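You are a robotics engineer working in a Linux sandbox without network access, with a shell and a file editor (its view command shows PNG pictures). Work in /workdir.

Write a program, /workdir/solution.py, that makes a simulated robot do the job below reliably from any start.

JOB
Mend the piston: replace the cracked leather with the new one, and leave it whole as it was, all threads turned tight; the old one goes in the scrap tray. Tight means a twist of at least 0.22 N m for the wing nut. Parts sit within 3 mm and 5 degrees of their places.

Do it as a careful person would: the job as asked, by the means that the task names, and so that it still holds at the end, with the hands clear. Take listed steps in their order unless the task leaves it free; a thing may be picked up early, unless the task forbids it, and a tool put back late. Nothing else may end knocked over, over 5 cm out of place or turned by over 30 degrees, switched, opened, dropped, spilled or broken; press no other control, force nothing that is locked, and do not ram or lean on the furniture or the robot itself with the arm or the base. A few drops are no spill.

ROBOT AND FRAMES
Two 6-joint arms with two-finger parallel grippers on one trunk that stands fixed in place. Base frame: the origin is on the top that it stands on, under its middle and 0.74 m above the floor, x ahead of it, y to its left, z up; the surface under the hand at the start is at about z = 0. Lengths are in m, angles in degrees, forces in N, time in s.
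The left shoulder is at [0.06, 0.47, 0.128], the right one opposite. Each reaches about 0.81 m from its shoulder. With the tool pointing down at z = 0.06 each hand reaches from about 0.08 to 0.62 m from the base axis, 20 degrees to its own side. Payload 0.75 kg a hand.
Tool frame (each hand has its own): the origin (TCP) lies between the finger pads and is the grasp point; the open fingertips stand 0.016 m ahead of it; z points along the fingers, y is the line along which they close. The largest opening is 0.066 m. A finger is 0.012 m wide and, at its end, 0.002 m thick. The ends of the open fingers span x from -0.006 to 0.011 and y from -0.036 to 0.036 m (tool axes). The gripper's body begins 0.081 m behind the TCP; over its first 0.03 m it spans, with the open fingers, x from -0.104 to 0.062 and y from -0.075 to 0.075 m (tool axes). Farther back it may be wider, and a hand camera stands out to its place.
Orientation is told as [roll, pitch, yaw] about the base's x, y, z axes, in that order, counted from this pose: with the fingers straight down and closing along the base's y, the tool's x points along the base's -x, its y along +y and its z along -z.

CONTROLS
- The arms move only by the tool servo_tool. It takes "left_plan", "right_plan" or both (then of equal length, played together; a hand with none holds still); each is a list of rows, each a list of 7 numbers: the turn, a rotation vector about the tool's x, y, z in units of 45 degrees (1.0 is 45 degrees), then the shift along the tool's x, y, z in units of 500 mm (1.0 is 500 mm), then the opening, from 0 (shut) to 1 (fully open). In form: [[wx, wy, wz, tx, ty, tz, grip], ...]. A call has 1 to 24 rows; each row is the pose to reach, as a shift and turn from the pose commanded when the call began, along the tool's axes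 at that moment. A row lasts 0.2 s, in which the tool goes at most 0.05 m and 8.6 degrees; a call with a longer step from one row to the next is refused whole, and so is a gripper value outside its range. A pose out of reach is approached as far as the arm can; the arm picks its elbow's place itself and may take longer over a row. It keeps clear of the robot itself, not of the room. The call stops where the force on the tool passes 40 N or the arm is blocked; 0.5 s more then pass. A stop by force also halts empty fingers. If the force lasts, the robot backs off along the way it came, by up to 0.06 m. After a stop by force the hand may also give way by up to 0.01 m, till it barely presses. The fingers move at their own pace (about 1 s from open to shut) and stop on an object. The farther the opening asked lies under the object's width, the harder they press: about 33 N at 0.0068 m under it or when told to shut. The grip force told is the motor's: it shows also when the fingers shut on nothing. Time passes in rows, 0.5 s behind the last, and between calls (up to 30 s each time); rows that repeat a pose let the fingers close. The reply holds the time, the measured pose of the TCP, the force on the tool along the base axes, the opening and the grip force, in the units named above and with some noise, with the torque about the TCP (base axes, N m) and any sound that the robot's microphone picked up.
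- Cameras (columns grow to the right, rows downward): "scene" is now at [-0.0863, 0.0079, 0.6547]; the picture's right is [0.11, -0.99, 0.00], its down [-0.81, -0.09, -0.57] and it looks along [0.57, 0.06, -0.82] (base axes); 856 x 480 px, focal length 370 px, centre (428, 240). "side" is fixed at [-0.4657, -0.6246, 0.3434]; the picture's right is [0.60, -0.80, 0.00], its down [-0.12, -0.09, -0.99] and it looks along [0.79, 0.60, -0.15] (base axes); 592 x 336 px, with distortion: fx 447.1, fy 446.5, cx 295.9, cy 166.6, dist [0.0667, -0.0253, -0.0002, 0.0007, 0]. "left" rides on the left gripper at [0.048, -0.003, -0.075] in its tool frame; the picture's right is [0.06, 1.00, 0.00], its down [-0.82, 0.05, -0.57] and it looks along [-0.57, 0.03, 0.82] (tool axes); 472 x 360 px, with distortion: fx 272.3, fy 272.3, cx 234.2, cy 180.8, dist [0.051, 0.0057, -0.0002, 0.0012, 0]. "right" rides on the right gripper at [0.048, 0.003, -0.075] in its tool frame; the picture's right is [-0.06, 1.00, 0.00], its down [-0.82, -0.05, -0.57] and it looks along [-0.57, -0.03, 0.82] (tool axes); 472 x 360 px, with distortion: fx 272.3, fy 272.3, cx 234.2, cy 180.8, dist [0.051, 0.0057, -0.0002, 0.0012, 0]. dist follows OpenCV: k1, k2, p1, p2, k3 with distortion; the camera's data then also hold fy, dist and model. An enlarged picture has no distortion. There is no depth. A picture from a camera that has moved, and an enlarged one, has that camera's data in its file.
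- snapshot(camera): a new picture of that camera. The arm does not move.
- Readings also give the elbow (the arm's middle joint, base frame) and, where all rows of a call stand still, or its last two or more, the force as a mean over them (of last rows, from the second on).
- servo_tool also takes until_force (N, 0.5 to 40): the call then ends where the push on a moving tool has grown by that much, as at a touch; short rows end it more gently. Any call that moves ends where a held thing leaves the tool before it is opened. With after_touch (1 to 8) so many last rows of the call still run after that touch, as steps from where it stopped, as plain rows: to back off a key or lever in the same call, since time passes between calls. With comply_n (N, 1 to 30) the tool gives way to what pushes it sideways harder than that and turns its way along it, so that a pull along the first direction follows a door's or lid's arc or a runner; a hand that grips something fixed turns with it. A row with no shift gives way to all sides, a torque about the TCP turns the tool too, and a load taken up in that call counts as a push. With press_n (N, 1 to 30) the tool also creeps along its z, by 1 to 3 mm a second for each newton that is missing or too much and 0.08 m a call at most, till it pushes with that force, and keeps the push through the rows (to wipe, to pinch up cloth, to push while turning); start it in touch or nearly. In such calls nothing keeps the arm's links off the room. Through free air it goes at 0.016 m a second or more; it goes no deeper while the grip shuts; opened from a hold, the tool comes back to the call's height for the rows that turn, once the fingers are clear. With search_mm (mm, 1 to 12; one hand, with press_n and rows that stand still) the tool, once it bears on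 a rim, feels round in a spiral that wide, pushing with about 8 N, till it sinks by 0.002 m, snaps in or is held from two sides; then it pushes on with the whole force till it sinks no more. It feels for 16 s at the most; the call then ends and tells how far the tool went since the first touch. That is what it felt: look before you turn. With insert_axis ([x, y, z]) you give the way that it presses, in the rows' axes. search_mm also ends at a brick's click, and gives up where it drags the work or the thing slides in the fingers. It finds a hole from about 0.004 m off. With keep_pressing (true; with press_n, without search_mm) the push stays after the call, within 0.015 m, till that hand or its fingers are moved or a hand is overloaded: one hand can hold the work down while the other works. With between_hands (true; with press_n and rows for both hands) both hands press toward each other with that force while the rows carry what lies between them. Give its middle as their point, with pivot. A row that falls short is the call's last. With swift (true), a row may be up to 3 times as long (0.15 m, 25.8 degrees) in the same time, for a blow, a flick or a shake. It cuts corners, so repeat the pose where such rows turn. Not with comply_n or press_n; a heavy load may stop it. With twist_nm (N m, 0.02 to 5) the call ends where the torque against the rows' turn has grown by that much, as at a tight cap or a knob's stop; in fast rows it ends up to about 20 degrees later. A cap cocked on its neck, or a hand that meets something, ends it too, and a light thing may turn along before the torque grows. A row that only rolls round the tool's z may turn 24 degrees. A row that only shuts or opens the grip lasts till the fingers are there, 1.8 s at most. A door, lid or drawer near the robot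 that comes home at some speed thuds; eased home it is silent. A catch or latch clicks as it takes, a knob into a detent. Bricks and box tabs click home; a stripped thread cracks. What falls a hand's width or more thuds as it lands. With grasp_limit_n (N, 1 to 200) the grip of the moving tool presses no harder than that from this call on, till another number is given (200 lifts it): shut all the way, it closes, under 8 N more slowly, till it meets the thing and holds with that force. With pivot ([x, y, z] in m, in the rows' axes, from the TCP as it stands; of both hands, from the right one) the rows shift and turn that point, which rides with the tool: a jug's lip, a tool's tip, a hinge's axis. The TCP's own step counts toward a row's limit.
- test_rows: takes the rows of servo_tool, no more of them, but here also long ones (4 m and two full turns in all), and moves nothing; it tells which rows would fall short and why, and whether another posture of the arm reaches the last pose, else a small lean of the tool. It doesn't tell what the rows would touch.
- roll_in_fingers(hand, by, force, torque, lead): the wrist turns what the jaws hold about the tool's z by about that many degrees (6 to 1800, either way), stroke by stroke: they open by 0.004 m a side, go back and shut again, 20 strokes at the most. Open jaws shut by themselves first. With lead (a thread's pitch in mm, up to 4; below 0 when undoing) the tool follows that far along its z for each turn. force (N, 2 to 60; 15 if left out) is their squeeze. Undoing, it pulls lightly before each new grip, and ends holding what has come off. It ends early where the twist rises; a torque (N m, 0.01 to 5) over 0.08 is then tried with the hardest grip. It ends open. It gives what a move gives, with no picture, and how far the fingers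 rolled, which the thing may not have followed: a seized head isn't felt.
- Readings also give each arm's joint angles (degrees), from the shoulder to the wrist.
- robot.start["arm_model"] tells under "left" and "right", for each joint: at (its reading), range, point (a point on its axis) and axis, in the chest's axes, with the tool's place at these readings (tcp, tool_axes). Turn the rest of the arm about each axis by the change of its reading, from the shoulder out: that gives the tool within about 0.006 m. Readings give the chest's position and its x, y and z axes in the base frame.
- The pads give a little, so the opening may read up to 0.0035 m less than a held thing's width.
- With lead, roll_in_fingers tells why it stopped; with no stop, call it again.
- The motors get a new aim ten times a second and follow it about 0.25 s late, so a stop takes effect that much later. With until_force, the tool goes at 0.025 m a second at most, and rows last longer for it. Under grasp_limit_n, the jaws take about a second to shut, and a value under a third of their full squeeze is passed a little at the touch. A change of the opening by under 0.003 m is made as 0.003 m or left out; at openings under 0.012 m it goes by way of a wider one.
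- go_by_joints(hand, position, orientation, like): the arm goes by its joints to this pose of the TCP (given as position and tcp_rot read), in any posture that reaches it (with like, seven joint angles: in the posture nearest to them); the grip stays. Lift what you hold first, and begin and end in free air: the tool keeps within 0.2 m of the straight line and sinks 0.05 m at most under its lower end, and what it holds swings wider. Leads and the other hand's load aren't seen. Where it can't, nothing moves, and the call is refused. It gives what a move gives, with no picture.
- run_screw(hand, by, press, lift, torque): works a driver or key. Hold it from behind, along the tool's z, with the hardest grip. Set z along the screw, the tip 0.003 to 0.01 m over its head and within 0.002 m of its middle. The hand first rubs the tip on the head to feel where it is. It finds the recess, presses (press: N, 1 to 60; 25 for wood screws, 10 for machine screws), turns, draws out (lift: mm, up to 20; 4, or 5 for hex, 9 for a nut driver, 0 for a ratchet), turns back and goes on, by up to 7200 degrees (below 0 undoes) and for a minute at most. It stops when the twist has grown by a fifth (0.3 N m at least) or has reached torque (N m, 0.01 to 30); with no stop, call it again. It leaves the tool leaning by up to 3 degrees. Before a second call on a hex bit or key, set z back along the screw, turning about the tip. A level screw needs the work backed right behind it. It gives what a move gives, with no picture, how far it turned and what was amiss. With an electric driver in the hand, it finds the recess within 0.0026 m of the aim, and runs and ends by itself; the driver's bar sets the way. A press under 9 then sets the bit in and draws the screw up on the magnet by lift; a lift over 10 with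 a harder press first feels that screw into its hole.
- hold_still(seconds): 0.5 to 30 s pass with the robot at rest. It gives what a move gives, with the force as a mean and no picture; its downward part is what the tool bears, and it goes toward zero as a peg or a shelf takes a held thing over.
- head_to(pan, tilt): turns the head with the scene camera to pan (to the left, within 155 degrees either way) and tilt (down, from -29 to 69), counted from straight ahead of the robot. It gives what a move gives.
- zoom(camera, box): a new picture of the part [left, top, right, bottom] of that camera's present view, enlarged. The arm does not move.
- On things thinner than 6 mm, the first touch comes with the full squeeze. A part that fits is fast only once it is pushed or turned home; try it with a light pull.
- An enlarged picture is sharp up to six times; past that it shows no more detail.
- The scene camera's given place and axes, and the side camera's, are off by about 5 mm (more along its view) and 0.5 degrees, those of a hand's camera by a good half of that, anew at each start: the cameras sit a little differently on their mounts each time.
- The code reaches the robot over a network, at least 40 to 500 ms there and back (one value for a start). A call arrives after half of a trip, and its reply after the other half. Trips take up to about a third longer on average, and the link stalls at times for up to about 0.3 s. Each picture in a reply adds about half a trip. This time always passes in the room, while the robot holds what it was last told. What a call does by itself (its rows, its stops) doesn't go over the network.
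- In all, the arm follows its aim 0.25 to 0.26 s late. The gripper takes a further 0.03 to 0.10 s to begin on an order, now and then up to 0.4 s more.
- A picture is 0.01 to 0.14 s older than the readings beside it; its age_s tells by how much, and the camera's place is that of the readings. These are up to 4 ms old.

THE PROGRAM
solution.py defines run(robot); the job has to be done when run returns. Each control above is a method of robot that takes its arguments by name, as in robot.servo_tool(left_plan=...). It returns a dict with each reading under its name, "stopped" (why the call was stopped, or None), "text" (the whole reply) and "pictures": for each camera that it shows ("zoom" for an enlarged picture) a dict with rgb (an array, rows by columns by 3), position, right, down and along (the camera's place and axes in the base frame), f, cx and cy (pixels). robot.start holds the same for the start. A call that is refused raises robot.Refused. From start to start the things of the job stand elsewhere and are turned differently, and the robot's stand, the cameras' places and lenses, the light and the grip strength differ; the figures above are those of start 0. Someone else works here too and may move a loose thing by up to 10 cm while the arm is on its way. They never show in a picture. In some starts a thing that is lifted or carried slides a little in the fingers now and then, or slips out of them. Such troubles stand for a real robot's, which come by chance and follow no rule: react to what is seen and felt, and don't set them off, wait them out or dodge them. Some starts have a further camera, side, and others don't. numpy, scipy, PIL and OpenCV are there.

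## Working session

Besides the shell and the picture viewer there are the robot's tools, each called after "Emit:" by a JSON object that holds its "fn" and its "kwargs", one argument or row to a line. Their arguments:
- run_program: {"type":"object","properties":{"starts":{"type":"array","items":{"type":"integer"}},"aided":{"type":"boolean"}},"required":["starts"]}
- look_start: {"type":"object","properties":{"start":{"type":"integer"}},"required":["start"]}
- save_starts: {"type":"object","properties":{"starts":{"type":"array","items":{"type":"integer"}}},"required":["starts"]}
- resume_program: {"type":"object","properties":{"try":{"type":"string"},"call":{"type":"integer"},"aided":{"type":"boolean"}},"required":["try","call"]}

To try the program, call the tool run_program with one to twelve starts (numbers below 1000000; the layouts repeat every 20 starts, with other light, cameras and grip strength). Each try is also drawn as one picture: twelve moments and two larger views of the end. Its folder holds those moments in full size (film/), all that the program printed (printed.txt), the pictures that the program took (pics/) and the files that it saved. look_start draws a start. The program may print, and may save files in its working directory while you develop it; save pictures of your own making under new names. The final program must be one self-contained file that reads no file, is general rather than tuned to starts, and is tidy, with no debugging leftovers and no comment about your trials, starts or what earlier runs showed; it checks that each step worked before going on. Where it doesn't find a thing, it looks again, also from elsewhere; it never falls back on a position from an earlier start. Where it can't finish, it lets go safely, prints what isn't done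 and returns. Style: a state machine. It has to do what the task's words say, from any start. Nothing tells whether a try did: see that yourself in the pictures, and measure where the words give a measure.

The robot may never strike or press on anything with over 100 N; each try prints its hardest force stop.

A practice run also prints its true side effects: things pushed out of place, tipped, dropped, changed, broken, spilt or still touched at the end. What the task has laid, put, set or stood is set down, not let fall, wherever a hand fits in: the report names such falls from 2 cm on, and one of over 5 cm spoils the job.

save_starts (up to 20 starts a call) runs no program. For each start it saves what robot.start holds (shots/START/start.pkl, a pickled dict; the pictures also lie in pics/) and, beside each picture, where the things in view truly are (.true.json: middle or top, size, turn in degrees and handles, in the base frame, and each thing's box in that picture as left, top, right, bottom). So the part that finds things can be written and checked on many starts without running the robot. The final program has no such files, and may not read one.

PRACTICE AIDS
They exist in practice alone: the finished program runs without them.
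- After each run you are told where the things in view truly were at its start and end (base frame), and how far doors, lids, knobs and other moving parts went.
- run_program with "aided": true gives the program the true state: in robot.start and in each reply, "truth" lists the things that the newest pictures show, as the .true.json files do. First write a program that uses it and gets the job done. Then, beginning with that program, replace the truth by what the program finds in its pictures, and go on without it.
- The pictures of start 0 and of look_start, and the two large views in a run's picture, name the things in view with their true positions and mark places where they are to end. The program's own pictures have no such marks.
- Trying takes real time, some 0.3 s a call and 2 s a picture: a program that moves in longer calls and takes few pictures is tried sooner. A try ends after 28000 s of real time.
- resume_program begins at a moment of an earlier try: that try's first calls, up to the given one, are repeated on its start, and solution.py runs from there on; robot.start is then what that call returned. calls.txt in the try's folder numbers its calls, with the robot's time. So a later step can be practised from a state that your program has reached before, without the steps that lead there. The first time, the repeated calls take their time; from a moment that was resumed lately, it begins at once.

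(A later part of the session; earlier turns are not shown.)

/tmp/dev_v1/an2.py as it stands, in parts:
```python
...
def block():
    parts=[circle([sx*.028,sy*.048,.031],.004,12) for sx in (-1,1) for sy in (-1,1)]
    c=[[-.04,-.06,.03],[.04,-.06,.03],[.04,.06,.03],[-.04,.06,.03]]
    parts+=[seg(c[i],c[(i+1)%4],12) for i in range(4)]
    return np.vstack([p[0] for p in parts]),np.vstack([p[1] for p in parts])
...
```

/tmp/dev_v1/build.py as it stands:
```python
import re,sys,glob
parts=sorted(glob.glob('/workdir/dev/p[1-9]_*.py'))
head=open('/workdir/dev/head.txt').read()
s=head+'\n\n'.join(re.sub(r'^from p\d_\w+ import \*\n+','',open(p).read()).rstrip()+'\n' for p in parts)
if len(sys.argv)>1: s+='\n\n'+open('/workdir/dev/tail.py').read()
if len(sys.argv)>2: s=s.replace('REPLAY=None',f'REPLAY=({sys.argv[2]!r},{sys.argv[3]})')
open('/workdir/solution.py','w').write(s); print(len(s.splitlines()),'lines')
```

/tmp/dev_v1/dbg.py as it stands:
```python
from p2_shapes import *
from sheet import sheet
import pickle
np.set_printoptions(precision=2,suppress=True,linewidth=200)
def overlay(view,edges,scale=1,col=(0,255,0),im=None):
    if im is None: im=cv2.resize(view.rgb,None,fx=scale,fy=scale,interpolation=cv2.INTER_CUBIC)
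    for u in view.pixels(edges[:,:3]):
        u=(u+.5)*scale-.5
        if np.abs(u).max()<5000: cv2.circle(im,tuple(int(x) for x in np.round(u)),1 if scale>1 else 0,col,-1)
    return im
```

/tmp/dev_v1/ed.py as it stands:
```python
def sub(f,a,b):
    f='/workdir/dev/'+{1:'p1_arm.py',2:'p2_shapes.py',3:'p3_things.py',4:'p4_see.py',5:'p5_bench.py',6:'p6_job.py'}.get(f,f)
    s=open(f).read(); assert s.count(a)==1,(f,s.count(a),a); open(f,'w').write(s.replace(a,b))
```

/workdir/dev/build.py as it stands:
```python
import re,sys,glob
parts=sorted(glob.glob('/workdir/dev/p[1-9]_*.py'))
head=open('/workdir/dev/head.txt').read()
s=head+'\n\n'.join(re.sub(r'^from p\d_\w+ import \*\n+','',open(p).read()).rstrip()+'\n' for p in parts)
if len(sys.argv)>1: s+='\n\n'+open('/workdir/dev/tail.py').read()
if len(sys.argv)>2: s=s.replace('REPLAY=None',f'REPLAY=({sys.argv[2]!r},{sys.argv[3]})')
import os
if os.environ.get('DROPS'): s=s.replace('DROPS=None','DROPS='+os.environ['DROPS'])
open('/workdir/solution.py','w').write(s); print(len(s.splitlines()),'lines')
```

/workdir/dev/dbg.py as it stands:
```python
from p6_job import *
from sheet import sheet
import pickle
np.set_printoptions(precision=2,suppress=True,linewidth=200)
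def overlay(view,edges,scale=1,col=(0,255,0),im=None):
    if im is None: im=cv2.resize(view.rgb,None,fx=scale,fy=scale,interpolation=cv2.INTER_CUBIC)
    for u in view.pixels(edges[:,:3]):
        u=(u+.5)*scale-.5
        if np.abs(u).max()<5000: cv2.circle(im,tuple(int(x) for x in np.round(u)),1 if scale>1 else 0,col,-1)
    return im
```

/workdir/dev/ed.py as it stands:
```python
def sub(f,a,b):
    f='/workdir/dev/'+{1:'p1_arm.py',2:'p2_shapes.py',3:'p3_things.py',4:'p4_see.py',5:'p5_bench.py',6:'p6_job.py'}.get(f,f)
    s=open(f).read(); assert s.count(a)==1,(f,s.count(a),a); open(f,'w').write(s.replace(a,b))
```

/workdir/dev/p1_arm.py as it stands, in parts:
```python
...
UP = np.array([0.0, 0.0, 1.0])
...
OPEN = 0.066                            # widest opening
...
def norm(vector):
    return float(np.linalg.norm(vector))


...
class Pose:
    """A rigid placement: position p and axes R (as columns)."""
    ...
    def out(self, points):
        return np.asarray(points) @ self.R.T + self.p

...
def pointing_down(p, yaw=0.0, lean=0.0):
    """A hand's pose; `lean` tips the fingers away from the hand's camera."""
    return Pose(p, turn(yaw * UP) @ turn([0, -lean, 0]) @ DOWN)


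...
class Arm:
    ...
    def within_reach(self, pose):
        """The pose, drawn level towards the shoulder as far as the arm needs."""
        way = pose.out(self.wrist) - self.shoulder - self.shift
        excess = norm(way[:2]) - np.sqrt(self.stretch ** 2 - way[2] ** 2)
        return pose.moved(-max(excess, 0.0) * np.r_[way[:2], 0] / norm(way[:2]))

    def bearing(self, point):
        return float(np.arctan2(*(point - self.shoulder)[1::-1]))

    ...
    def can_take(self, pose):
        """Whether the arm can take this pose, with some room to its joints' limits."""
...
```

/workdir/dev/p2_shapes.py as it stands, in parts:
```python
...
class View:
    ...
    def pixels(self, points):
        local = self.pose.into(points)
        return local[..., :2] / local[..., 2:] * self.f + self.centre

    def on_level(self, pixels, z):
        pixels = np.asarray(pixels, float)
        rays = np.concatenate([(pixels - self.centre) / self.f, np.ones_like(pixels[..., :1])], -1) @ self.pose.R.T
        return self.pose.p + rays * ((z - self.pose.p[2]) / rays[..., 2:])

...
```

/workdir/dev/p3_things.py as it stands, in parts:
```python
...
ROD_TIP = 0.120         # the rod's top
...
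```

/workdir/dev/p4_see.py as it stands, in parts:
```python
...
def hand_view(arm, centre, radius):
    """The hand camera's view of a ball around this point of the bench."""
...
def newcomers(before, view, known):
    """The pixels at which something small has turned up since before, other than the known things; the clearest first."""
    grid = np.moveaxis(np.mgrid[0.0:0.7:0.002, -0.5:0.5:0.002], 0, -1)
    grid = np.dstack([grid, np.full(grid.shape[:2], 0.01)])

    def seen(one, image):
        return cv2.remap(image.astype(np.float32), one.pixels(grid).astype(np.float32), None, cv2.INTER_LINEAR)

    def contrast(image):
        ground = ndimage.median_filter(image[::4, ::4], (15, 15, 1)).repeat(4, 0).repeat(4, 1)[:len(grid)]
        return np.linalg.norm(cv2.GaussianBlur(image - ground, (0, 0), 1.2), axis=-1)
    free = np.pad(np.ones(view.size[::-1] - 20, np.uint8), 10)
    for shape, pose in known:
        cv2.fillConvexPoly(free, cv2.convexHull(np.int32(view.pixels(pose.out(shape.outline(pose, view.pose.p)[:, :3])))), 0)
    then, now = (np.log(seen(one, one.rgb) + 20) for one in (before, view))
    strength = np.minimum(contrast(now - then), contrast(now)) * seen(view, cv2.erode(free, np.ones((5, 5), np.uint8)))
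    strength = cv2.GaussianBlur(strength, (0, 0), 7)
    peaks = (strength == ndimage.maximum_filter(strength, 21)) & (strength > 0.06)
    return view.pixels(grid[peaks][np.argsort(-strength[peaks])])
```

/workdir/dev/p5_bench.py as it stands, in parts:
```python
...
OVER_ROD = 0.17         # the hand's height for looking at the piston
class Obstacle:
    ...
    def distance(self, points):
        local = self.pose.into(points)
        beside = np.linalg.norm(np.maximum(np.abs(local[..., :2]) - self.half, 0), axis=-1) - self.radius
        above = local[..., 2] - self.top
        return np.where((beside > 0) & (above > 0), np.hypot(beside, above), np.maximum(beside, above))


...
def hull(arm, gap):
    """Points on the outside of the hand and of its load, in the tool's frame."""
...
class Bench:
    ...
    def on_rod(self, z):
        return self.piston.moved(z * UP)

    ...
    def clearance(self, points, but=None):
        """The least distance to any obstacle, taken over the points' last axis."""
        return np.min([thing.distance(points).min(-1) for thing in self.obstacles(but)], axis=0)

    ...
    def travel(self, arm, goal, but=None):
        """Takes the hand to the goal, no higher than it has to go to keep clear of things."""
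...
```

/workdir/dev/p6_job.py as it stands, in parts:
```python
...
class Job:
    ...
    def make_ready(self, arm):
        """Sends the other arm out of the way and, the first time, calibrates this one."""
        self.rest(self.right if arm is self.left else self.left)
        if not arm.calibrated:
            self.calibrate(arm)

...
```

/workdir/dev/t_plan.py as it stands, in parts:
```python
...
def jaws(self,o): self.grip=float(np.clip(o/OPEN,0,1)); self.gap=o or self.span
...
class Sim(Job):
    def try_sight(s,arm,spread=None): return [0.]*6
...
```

View /workdir/runs/032_start16/film.png

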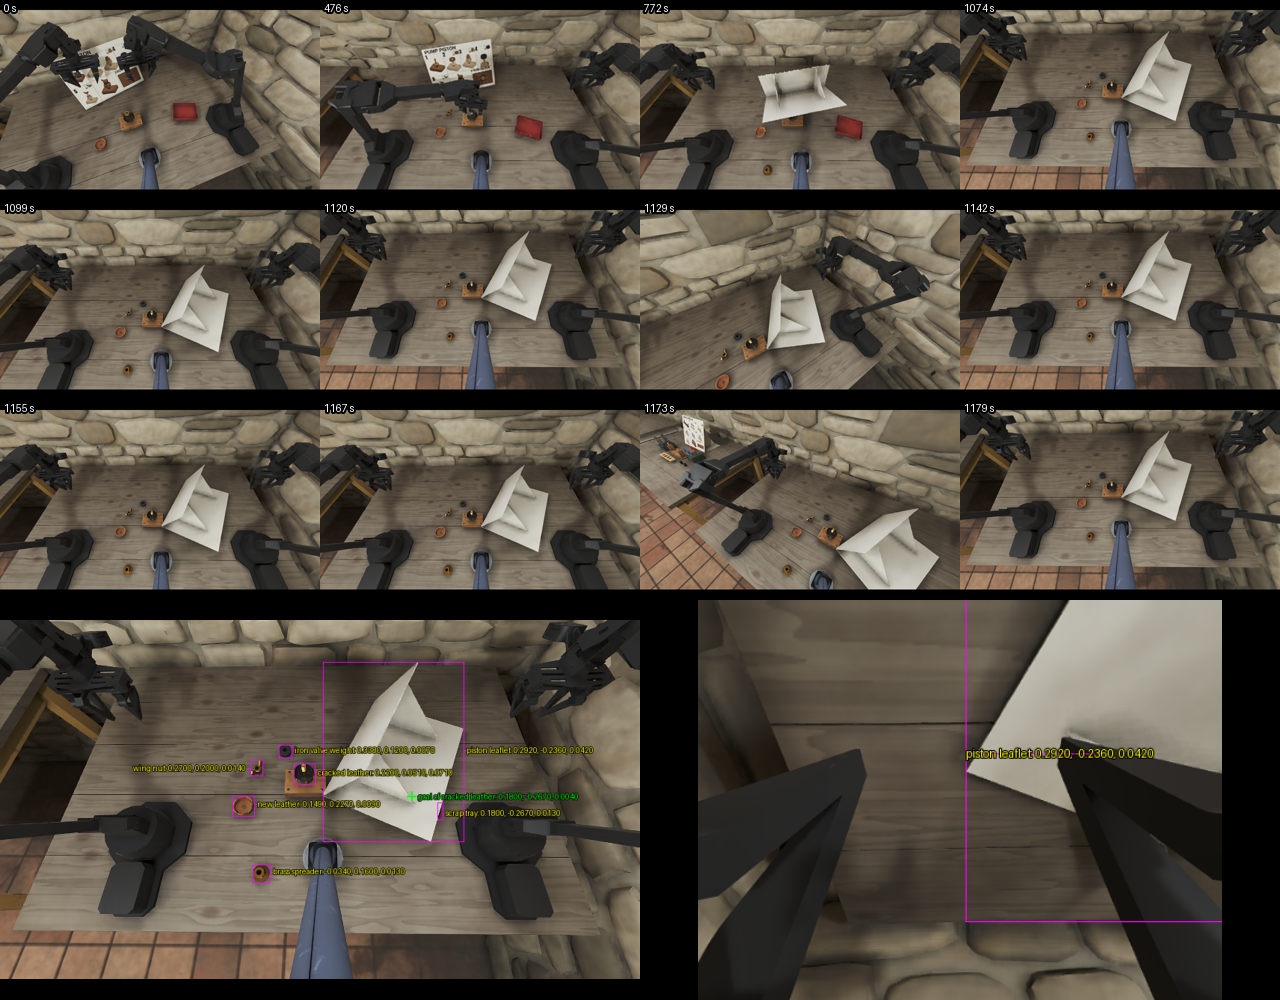

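```bash
cd /workdir/dev; cat > _e.py <<'E'
from ed import sub
sub(4,"np.mgrid[0.0:0.7:0.002, -0.5:0.5:0.002]","np.mgrid[-0.1:0.66:0.002, -0.5:0.5:0.002]")
sub(6,'''        usual = [bench.on_rod(ROD_TIP).p] + [part.last] * (part.last is not None)
        spots = []
        for pixel in [*newcomers(self.first, view, known)[:5], *view.pixels(usual[::-1])]:
            low, high = (view.on_level(pixel, level + 0.012) - 0.012 * UP for level in (0.0, 0.03))
            spots += [low] * bool(block.distance(low) > -0.005 and bench.clearance(low[None], part) > -0.03)
            spots += [high] * bool(block.distance(high) < 0.01)
        return [spot for i, spot in enumerate(spots) if all(norm(spot - other) > 0.02 for other in spots[:i])] + [bench.on_rod(0.1).p]
''','''
        def spots_at(pixels):
            for pixel in pixels:
                low, high = (view.on_level(pixel, level + 0.012) - 0.012 * UP for level in (0.0, 0.03))
                if block.distance(low) > 0 and bench.clearance(low[None] + 0.07 * UP, part) > 0:
                    yield low
                if block.distance(high) < 0.01:
                    yield high
        usual = [point for point in (part.last, bench.on_rod(ROD_TIP).p) if point is not None]
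        spots = [*spots_at(newcomers(self.first, view, known))][:5] + [*spots_at(view.pixels(usual))]
        return [spot for i, spot in enumerate(spots) if all(norm(spot - other) > 0.02 for other in spots[:i])] + [bench.on_rod(0.1).p]
''')
sub(6,'''        arm = self.left
        self.make_ready(arm)
        above = pointing_down([*centre[:2], max(OVER_ROD, centre[2] + 0.09)], arm.bearing(centre))
        self.bench.travel(arm, arm.within_reach(above))
        if not arm.load:
            arm.jaws(OPEN)
        return hand_view(arm, centre, radius)
''','''        bench, arm = self.bench, self.left
        self.make_ready(arm)
        above = pointing_down([*centre[:2], max(OVER_ROD, centre[2] + 0.09)], arm.bearing(centre))
        for back in np.arange(0, 0.2, 0.02):
            hand = arm.within_reach(above * Pose([back, 0, 0]))
            if bench.clearance(hand.out(hull(arm, OPEN))) > 0.012 and arm.can_take(hand):
                bench.travel(arm, hand)
                break
        if not arm.load:
            arm.jaws(OPEN)
        if norm((centre - bench.piston.p)[:2]) < 0.08:
            self.try_sight(arm)
        return hand_view(arm, centre, radius)
''')
E
python3 _e.py; python3 t_spots.py 032,031 0
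```

```text
032/1 weight 0 rank 0 of 7 dist 4 from last 134 | 032/1 new leat 0 rank None of 7 dist 30 from last 170 | 032/1 spreader 0 rank 0 of 8 dist 6 from last 47 | 032/1 wing nut 0 rank 0 of 8 dist 3 from last 33 | 032/11 wing nut 0 rank 0 of 7 dist 7 from last 22 | 032/11 weight 0 rank 0 of 8 dist 5 from last 66 | 032/12 spreader 0 rank 0 of 9 dist 4 from last 108 | 032/12 cracked  0 rank 0 of 9 dist 12 from last 39 | 032/12 new leat 0 rank 0 of 9 dist 7 from last 180 | 032/12 spreader 0 rank 0 of 9 dist 6 from last 11 | 032/12 wing nut 0 rank 0 of 9 dist 5 from last 17 | 032/16 wing nut 90 rank 0 of 8 dist 11 from last 126 | 032/16 spreader 0 rank 0 of 10 dist 3 from last 202 | 032/17 wing nut 0 rank 0 of 6 dist 11 from last 19 | 032/17 cracked  0 rank 0 of 8 dist 8 from last 71 | 032/17 new leat 0 rank 0 of 8 dist 18 from last 111 | 032/17 spreader 112 rank 0 of 8 dist 11 from last 119 | 032/18 cracked  17 rank 0 of 8 dist 6 from last 27 | 032/18 spreader 0 rank 0 of 8 dist 8 from last 47 | 032/18 weight 0 rank 0 of 8 dist 10 from last 176 | 032/18 wing nut 0 rank 0 of 8 dist 9 from last 22 | 032/19 wing nut 0 rank 0 of 7 dist 11 from last 24 | 032/19 cracked  0 rank 0 of 8 dist 3 from last 22 | 032/5 weight 0 rank 0 of 7 dist 9 from last 85 | 032/5 cracked  0 rank 0 of 8 dist 6 from last 42 | 032/5 new leat 0 rank 0 of 8 dist 23 from last 107 | 032/5 spreader 0 rank 0 of 8 dist 9 from last 231 | 032/5 wing nut 127 rank 0 of 8 dist 6 from last 52 | 032/5 wing nut 0 rank 0 of 8 dist 3 from last 9 | 031/10 cracked  180 rank 0 of 8 dist 4 from last 42 | 031/11 wing nut 0 rank 0 of 7 dist 6 from last 18 | 031/11 weight 90 rank 0 of 7 dist 1 from last 235 | 031/12 spreader 0 rank 0 of 9 dist 7 from last 98 | 031/12 cracked  0 rank 0 of 9 dist 10 from last 38 | 031/12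 new leat 180 rank 0 of 9 dist 1 from last 158 | 031/13 spreader 0 rank 0 of 7 dist 9 from last 70 | 031/14 spreader 0 rank 0 of 8 dist 5 from last 47 | 031/15 spreader 0 rank 3 of 7 dist 12 from last 19 | 031/15 weight 138 rank 0 of 8 dist 8 from last 144 | 031/5 weight 0 rank 0 of 7 dist 9 from last 46 | 031/5 cracked  0 rank 0 of 8 dist 5 from last 54 | 031/5 new leat 180 rank 0 of 8 dist 10 from last 75 | 031/5 spreader 26 rank 0 of 8 dist 13 from last 132 | 031/8 wing nut 0 rank 0 of 8 dist 4 from last 16 | 031/8 spreader 0 rank 0 of 8 dist 5 from last 44 | 031/8 wing nut 0 rank 0 of 7 dist 3 from last 10 | 
```

```bash
cd /workdir/dev; sed -i 's/strength = cv2.GaussianBlur(strength, (0, 0), 7)/strength = cv2.GaussianBlur(strength, (0, 0), 9)/; s/(strength > 0.06)/(strength > 0.045)/' p4_see.py; python3 t_spots.py 032,031,030 0 | tr '|' '\n' | awk '!/rank 0/ || $(NF-3)>14' | tr '\n' '|'; python3 build.py d
```

```text
 032/1 new leat 0 rank None of 7 dist 27 from last 170 | 032/5 new leat 0 rank 0 of 8 dist 15 from last 107 | 031/15 spreader 0 rank 2 of 7 dist 14 from last 19 | 030/10 new leat 133 rank 0 of 8 dist 16 from last 163 | 030/6 new leat 0 rank 0 of 9 dist 19 from last 30 | |1997 lines
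```

Emit:
{"fn": "run_program", "kwargs": {
  "starts": [44,45,46,47,48,49,50,51,52,53,54,55]
}}

```text
start 44: the program ran to its end; ended at 888 s after 471 calls; force stops 0; side effects: none; picture: runs/033_start44/film.png
truly, at the start (base frame, m): new leather middle [0.224, 0.243, 0.009], turned 37.0 degrees; brass spreader middle [0.27, 0.0, 0.079], turned -90.0 degrees; iron valve weight middle [0.27, 0.0, 0.099], turned -90.0 degrees; wing nut middle [0.27, 0.0, 0.12], turned -90.0 degrees; cracked leather middle [0.27, 0.0, 0.071], turned -90.0 degrees; scrap tray top [0.295, -0.211, 0.004], turned -59.0 degrees; scrap tray middle [0.295, -0.211, 0.013], turned -59.0 degrees; piston leaflet middle [0.602, -0.012, 0.133], turned -87.0 degrees
truly, at the end (base frame, m): new leather middle [0.271, 0.0, 0.071], turned 90.0 degrees; brass spreader middle [0.271, 0.0, 0.079], turned -94.0 degrees; iron valve weight middle [0.271, -0.001, 0.099], turned -78.0 degrees; wing nut middle [0.27, 0.0, 0.12], turned -15.0 degrees; cracked leather middle [0.294, -0.209, 0.013], turned -149.0 degrees; scrap tray top [0.295, -0.211, 0.004], turned -59.0 degrees; scrap tray middle [0.295, -0.211, 0.013], turned -59.0 degrees
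The piston is mended.

start 45: the program ran to its end; ended at 824 s after 468 calls; force stops 0; side effects: none; picture: runs/033_start45/film.png
truly, at the start (base frame, m): new leather middle [0.407, 0.064, 0.009], turned 50.0 degrees; brass spreader middle [0.32, 0.0, 0.079], turned -90.0 degrees; iron valve weight middle [0.32, 0.0, 0.099], turned -90.0 degrees; wing nut middle [0.32, 0.0, 0.12], turned -90.0 degrees; cracked leather middle [0.32, 0.0, 0.071], turned -90.0 degrees; scrap tray top [0.417, -0.264, 0.004], turned -79.0 degrees; scrap tray middle [0.417, -0.264, 0.013], turned -79.0 degrees; piston leaflet middle [0.628, 0.121, 0.133], turned -100.0 degrees
truly, at the end (base frame, m): new leather middle [0.32, 0.0, 0.071], turned 51.0 degrees; brass spreader middle [0.32, -0.001, 0.079], turned -80.0 degrees; iron valve weight middle [0.321, 0.0, 0.099], turned -89.0 degrees; wing nut middle [0.32, 0.0, 0.12], turned -9.0 degrees; cracked leather middle [0.417, -0.262, 0.013], turned 129.0 degrees; scrap tray top [0.417, -0.264, 0.004], turned -79.0 degrees; scrap tray middle [0.417, -0.264, 0.013], turned -79.0 degrees
The piston is mended.

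start 46: the program ran to its end; ended at 849 s after 417 calls; force stops 1, the hardest at 40 N; side effects: none; picture: runs/033_start46/film.png
truly, at the start (base frame, m): new leather middle [0.116, 0.306, 0.009], turned 133.0 degrees; brass spreader middle [0.17, 0.15, 0.079], turned -90.0 degrees; iron valve weight middle [0.17, 0.15, 0.099], turned -90.0 degrees; wing nut middle [0.17, 0.15, 0.12], turned -90.0 degrees; cracked leather middle [0.17, 0.15, 0.071], turned -90.0 degrees; scrap tray top [0.164, -0.12, 0.004], turned -116.0 degrees; piston leaflet middle [0.444, 0.212, 0.133], turned -87.0 degrees
truly, at the end (base frame, m): new leather middle [0.171, 0.15, 0.071], turned -172.0 degrees; brass spreader middle [0.171, 0.149, 0.079], turned -81.0 degrees; iron valve weight middle [0.17, 0.15, 0.099], turned -82.0 degrees; wing nut middle [0.17, 0.15, 0.12], turned -17.0 degrees; cracked leather middle [0.165, -0.117, 0.013], turned 145.0 degrees; scrap tray top [0.164, -0.12, 0.004], turned -116.0 degrees; piston leaflet middle [0.444, 0.212, 0.133], turned -87.0 degrees; scrap tray middle [0.164, -0.12, 0.013], turned -116.0 degrees
The piston is mended.

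start 47: the program ran to its end; ended at 775 s after 395 calls; force stops 0; side effects: none; picture: runs/033_start47/film.png
truly, at the start (base frame, m): new leather middle [0.203, 0.2, 0.009], turned 34.0 degrees; brass spreader middle [0.22, 0.0, 0.079], turned -90.0 degrees; iron valve weight middle [0.22, 0.0, 0.099], turned -90.0 degrees; wing nut middle [0.22, 0.0, 0.12], turned -90.0 degrees; cracked leather middle [0.22, 0.0, 0.071], turned -90.0 degrees; scrap tray top [0.232, -0.163, 0.004], turned -100.0 degrees; piston leaflet middle [0.489, 0.084, 0.133], turned -82.0 degrees; scrap tray middle [0.232, -0.163, 0.013], turned -100.0 degrees
truly, at the end (base frame, m): new leather middle [0.22, 0.0, 0.071], turned 82.0 degrees; brass spreader middle [0.221, -0.001, 0.079], turned -85.0 degrees; iron valve weight middle [0.221, 0.0, 0.099], turned -84.0 degrees; wing nut middle [0.22, 0.0, 0.12], turned -3.0 degrees; cracked leather middle [0.233, -0.159, 0.013], turned -64.0 degrees; scrap tray top [0.232, -0.163, 0.004], turned -100.0 degrees; scrap tray middle [0.232, -0.163, 0.013], turned -100.0 degrees
The piston is mended.

start 48: the program ran to its end; ended at 699 s after 400 calls; force stops 0; side effects: none; picture: runs/033_start48/film.png
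truly, at the start (base frame, m): new leather middle [0.243, 0.327, 0.009], turned 32.0 degrees; brass spreader middle [0.27, 0.15, 0.079], turned -90.0 degrees; iron valve weight middle [0.27, 0.15, 0.099], turned -90.0 degrees; wing nut middle [0.27, 0.15, 0.12], turned -90.0 degrees; cracked leather middle [0.27, 0.15, 0.071], turned -90.0 degrees; scrap tray top [0.222, -0.161, 0.004], turned -51.0 degrees; piston leaflet middle [0.601, 0.129, 0.133], turned -72.0 degrees
truly, at the end (base frame, m): new leather middle [0.271, 0.15, 0.071], turned 84.0 degrees; brass spreader middle [0.271, 0.15, 0.079], turned -84.0 degrees; iron valve weight middle [0.27, 0.151, 0.099], turned -86.0 degrees; wing nut middle [0.27, 0.15, 0.12], turned 12.0 degrees; cracked leather middle [0.221, -0.162, 0.013], turned -180.0 degrees; scrap tray top [0.222, -0.161, 0.004], turned -51.0 degrees; scrap tray middle [0.222, -0.161, 0.013], turned -51.0 degrees
Trouble: the cracked leather is not where it was
The piston is mended.

start 49: the program ran to its end; ended at 745 s after 446 calls; force stops 0; side effects: none; picture: runs/033_start49/film.png
truly, at the start (base frame, m): new leather middle [0.379, 0.025, 0.009], turned 1.0 degrees; brass spreader middle [0.27, 0.0, 0.079], turned -90.0 degrees; iron valve weight middle [0.27, 0.0, 0.099], turned -90.0 degrees; wing nut middle [0.27, 0.0, 0.12], turned -90.0 degrees; cracked leather middle [0.27, 0.0, 0.071], turned -90.0 degrees; scrap tray top [0.339, -0.283, 0.004], turned -105.0 degrees; scrap tray middle [0.339, -0.283, 0.013], turned -105.0 degrees; piston leaflet middle [0.567, 0.114, 0.133], turned -80.0 degrees
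truly, at the end (base frame, m): new leather middle [0.271, -0.001, 0.071], turned 10.0 degrees; brass spreader middle [0.27, 0.001, 0.079], turned -80.0 degrees; iron valve weight middle [0.27, 0.0, 0.099], turned -79.0 degrees; wing nut middle [0.27, 0.0, 0.12], turned -16.0 degrees; cracked leather middle [0.34, -0.281, 0.013], turned 138.0 degrees; scrap tray top [0.339, -0.283, 0.004], turned -105.0 degrees; scrap tray middle [0.339, -0.283, 0.013], turned -105.0 degrees
The piston is mended.

start 50: the program ran to its end; ended at 788 s after 424 calls; force stops 0; side effects: none; picture: runs/033_start50/film.png
truly, at the start (base frame, m): new leather middle [0.244, 0.221, 0.009], turned 107.0 degrees; brass spreader middle [0.27, 0.1, 0.079], turned -90.0 degrees; iron valve weight middle [0.27, 0.1, 0.099], turned -90.0 degrees; wing nut middle [0.27, 0.1, 0.12], turned -90.0 degrees; cracked leather middle [0.27, 0.1, 0.071], turned -90.0 degrees; scrap tray top [0.237, -0.2, 0.004], turned -118.0 degrees; scrap tray middle [0.237, -0.2, 0.013], turned -118.0 degrees; piston leaflet middle [0.551, 0.136, 0.133], turned -80.0 degrees
truly, at the end (base frame, m): new leather middle [0.271, 0.1, 0.071], turned 47.0 degrees; brass spreader middle [0.27, 0.101, 0.079], turned -92.0 degrees; iron valve weight middle [0.271, 0.1, 0.099], turned -91.0 degrees; wing nut middle [0.27, 0.1, 0.12], turned 7.0 degrees; cracked leather middle [0.237, -0.201, 0.013], turned 122.0 degrees; scrap tray top [0.237, -0.2, 0.004], turned -118.0 degrees; scrap tray middle [0.237, -0.2, 0.013], turned -118.0 degrees; piston leaflet middle [0.551, 0.136, 0.133], turned -80.0 degrees
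The piston is mended.

start 51: the program ran to its end; ended at 804 s after 502 calls; force stops 0; side effects: none; picture: runs/033_start51/film.png
truly, at the start (base frame, m): new leather middle [0.436, 0.249, 0.009], turned 50.0 degrees; brass spreader middle [0.32, 0.05, 0.079], turned -90.0 degrees; iron valve weight middle [0.32, 0.05, 0.099], turned -90.0 degrees; wing nut middle [0.32, 0.05, 0.12], turned -90.0 degrees; cracked leather middle [0.32, 0.05, 0.071], turned -90.0 degrees; scrap tray top [0.267, -0.154, 0.004], turned -99.0 degrees; scrap tray middle [0.267, -0.154, 0.013], turned -99.0 degrees; piston leaflet middle [0.642, -0.031, 0.133], turned -76.0 degrees
truly, at the end (base frame, m): new leather middle [0.32, 0.05, 0.071], turned -18.0 degrees; brass spreader middle [0.32, 0.05, 0.079], turned -56.0 degrees; iron valve weight middle [0.319, 0.05, 0.099], turned -108.0 degrees; wing nut middle [0.32, 0.05, 0.12], turned -6.0 degrees; cracked leather middle [0.266, -0.154, 0.013], turned 135.0 degrees; scrap tray top [0.267, -0.154, 0.004], turned -99.0 degrees; scrap tray middle [0.267, -0.154, 0.013], turned -99.0 degrees
Trouble: the spreader has left the left hand
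Trouble: the new leather is not where it was
Trouble: the spreader has left the left hand
The piston is mended.

start 52: the program ran to its end; ended at 673 s after 390 calls; force stops 0; side effects: none; picture: runs/033_start52/film.png
truly, at the start (base frame, m): new leather middle [0.263, 0.043, 0.009], turned -68.0 degrees; brass spreader middle [0.22, 0.15, 0.079], turned -90.0 degrees; iron valve weight middle [0.22, 0.15, 0.099], turned -90.0 degrees; wing nut middle [0.22, 0.15, 0.12], turned -90.0 degrees; cracked leather middle [0.22, 0.15, 0.071], turned -90.0 degrees; scrap tray top [0.247, -0.115, 0.004], turned -64.0 degrees; piston leaflet middle [0.482, 0.225, 0.133], turned -85.0 degrees
truly, at the end (base frame, m): new leather middle [0.22, 0.149, 0.071], turned 3.0 degrees; brass spreader middle [0.22, 0.149, 0.079], turned -93.0 degrees; iron valve weight middle [0.221, 0.15, 0.099], turned -85.0 degrees; wing nut middle [0.22, 0.15, 0.12], turned 2.0 degrees; cracked leather middle [0.249, -0.113, 0.013], turned 152.0 degrees; scrap tray top [0.247, -0.115, 0.004], turned -64.0 degrees; piston leaflet middle [0.482, 0.225, 0.133], turned -85.0 degrees; scrap tray middle [0.247, -0.115, 0.013], turned -64.0 degrees
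The piston is mended.

start 53: the program ran to its end; ended at 728 s after 421 calls; force stops 0; side effects: none; picture: runs/033_start53/film.png
truly, at the start (base frame, m): new leather middle [0.382, -0.063, 0.009], turned -88.0 degrees; brass spreader middle [0.32, 0.05, 0.079], turned -90.0 degrees; iron valve weight middle [0.32, 0.05, 0.099], turned -90.0 degrees; wing nut middle [0.32, 0.05, 0.12], turned -90.0 degrees; cracked leather middle [0.32, 0.05, 0.071], turned -90.0 degrees; scrap tray top [0.28, -0.267, 0.004], turned -72.0 degrees; scrap tray middle [0.28, -0.267, 0.013], turned -72.0 degrees; piston leaflet middle [0.66, 0.161, 0.133], turned -80.0 degrees
truly, at the end (base frame, m): new leather middle [0.319, 0.051, 0.071], turned -26.0 degrees; brass spreader middle [0.319, 0.05, 0.079], turned -94.0 degrees; iron valve weight middle [0.32, 0.051, 0.099], turned -92.0 degrees; wing nut middle [0.32, 0.05, 0.12], turned 7.0 degrees; cracked leather middle [0.281, -0.266, 0.013], turned 136.0 degrees; scrap tray top [0.28, -0.266, 0.004], turned -72.0 degrees; scrap tray middle [0.28, -0.266, 0.013], turned -72.0 degrees
The piston is mended.

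start 54: the program ran to its end; ended at 715 s after 422 calls; force stops 0; side effects: none; picture: runs/033_start54/film.png
truly, at the start (base frame, m): new leather middle [0.13, 0.01, 0.009], turned -70.0 degrees; brass spreader middle [0.27, 0.0, 0.079], turned -90.0 degrees; iron valve weight middle [0.27, 0.0, 0.099], turned -90.0 degrees; wing nut middle [0.27, 0.0, 0.12], turned -90.0 degrees; cracked leather middle [0.27, 0.0, 0.071], turned -90.0 degrees; scrap tray top [0.224, -0.244, 0.004], turned -77.0 degrees; scrap tray middle [0.224, -0.244, 0.013], turned -77.0 degrees; piston leaflet middle [0.599, -0.092, 0.133], turned -72.0 degrees
truly, at the end (base frame, m): new leather middle [0.271, -0.001, 0.071], turned -62.0 degrees; brass spreader middle [0.27, 0.0, 0.079], turned -97.0 degrees; iron valve weight middle [0.271, 0.0, 0.099], turned -78.0 degrees; wing nut middle [0.27, 0.0, 0.12], turned -13.0 degrees; cracked leather middle [0.225, -0.244, 0.013], turned 29.0 degrees; scrap tray top [0.224, -0.244, 0.004], turned -77.0 degrees; scrap tray middle [0.224, -0.244, 0.013], turned -77.0 degrees
Trouble: the wing nut is not where it was
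The piston is mended.

start 55: the program ran to its end; ended at 717 s after 406 calls; force stops 0; side effects: none; picture: runs/033_start55/film.png
truly, at the start (base frame, m): new leather middle [0.233, 0.259, 0.009], turned 6.0 degrees; brass spreader middle [0.32, 0.15, 0.079], turned -90.0 degrees; iron valve weight middle [0.32, 0.15, 0.099], turned -90.0 degrees; wing nut middle [0.32, 0.15, 0.12], turned -90.0 degrees; cracked leather middle [0.32, 0.15, 0.071], turned -90.0 degrees; scrap tray top [0.247, -0.07, 0.004], turned -102.0 degrees; piston leaflet middle [0.56, 0.268, 0.133], turned -95.0 degrees
truly, at the end (base frame, m): new leather middle [0.32, 0.151, 0.071], turned 61.0 degrees; brass spreader middle [0.319, 0.15, 0.079], turned -99.0 degrees; iron valve weight middle [0.32, 0.15, 0.099], turned -96.0 degrees; wing nut middle [0.32, 0.15, 0.12], turned 15.0 degrees; cracked leather middle [0.247, -0.07, 0.013], turned -130.0 degrees; scrap tray top [0.247, -0.07, 0.004], turned -102.0 degrees; piston leaflet middle [0.56, 0.268, 0.133], turned -95.0 degrees
The piston is mended.
```

```bash
cd /workdir/dev; ls; python3 summ.py 033 | head -80
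```

```text
__pycache__
_e.py
_l.py
a.pkl
allobs.pkl
allv.pkl
an1.py
an10.py
an2.py
an3.py
an4.py
an5.py
an6.py
an7.py
an8.py
an9.py
b.pkl
ba.py
ba2.py
base.py
build.py
c.pkl
cam0.py
chain.py
dbg.py
ed.py
ex.py
exp_drop.py
exp_seam.py
head.txt
kin.py
layouts.py
lg.py
old
p1_arm.py
p1_old.txt
p2_old.txt
p2_shapes.py
p3_old.txt
p3_things.py
p4_old.txt
p4_see.py
p5_bench.py
p5_old.txt
p6_job.py
p6_old.txt
plot.py
pnp0.pkl
pnp5.pkl
rec.py
replay.py
seam.py
sheet.py
showrec.py
sol_018.py
summ.py
t_chg.py
t_cmp.py
t_cup.py
t_dbg.py
t_held.py
t_leaf.py
t_level.py
t_look.py
t_lying.py
t_moves.py
t_mv2.py
t_orange.py
t_phase.py
t_pist.py
t_plan.py
t_reg.py
t_right.py
t_rod.py
t_scene.py
t_search.py
t_spots.py
t_why.py
tail.py
033/44 inC:0.61#30 | uns 2 F 0 stop [] Tz [0.71, 0.68] 
033/45  | uns 1 F 0 stop [] Tz [0.61, 0.58] 
033/46 rode:0.47#56 | uns 1 F 0 stop ['670'] Tz [0.63, 0.56] 
033/47  | uns 0 F 0 stop [] Tz [0.71, 0.62] 
033/48 hC:0.19#28 rode:0.51#52 | uns 3 F 0 stop [] Tz [0.72, 0.63] ['the cracked leather is not w']
033/49 rode:0.58#44 | uns 2 F 0 stop [] Tz [0.63, 0.58] 
033/50 rode:0.59#44 | uns 1 F 0 stop [] Tz [0.68, 0.59] 
033/51 P:0.59#22 hC:0.12#46 rode:0.56#79 | uns 0 F 0 stop [] Tz [0.62, 0.55] ['the spreader has left the le', 'the new leather is not where', 'the spreader has left the le']
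033/52 rode:0.6#44 | uns 0 F 0 stop [] Tz [0.69, 0.63] 
033/53 rode:0.56#49 | uns 0 F 0 stop [] Tz [0.7, 0.58] 
033/54 hN:0.21#58 rode:0.51#44 | uns 0 F 0 stop [] Tz [0.64, 0.55] ['the wing nut is not where it']
033/55  | uns 0 F 0 stop [] Tz [0.59, 0.57] 
```

```bash
cd /workdir/dev; cat lg.py; cat summ.py; ls /workdir; ls /workdir/runs 2>/dev/null | tail -5
```

```text
import sys,re
d=sys.argv[1]; a,b=(float(x) for x in sys.argv[2:4]); skip=sys.argv[4] if len(sys.argv)>4 else 'refine (TRAY|LEAF)|scene'
for l in open(f'/workdir/runs/{d}/log.txt'):
    if a<=float(l.split()[0])<=b and not re.search(skip,l): print(re.sub(r' +',' ',l.rstrip())[:190].replace('[ ','[').replace(' ]',']'))
import sys,re,glob,collections
for d in sorted(sum([glob.glob(f'/workdir/runs/{a}*') for a in sys.argv[1:]],[]),key=lambda d:(d.split('_start')[0],int(d.split('_start')[1]))):
    L=open(d+'/log.txt').read().split('\n'); M=collections.defaultdict(list); best={}
    for l in L:
        m=re.search(r'#(\d+) (piston wide|piston|held \w+|stand \w+ \w+|refine \w+|tips|rodend).* ([\d.]+)$',l)
        if m: k=(m[2],m[1]); best[k]=max(best.get(k,0),float(m[3]))
    for (k,i),v in best.items():
        k=k.replace('refine ','').replace('stand ','').replace('piston','P').replace('held ','h'); k=re.sub(r'(\w)[A-Z]+ (h|s)\w+',r'\2\1',k)
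        M[k[:2] if k[0]=='h' and len(k)==2 else ('in'+k[1] if k[0]=='h' else k[:4])].append((v,i))
    low=' '.join(f'{k}:{min(v)[0]}#{min(v)[1]}' for k,v in sorted(M.items()) if min(v)[0]<.62 and not(k[0]=='s' and min(v)[0]<.42))
    T=[re.search(r"\(.(.*?).\) call",l)[1][:28] for l in L if 'TROUBLE' in l]
    tz=[float(l.split()[-2]) for l in L if 'Tz' in l]
    print(d.split('/')[-1].replace('_start','/'),low,'| uns',sum('unsettled' in l for l in L),'F',sum('!F' in l for l in L),'stop',[l.split()[0] for l in L if 'passed its' in l or 'blocked' in l],'Tz',tz[-2:],T or '')
dev
pics
runs
shots
solution.py
start0
033_start51
033_start52
033_start53
033_start54
033_start55
```

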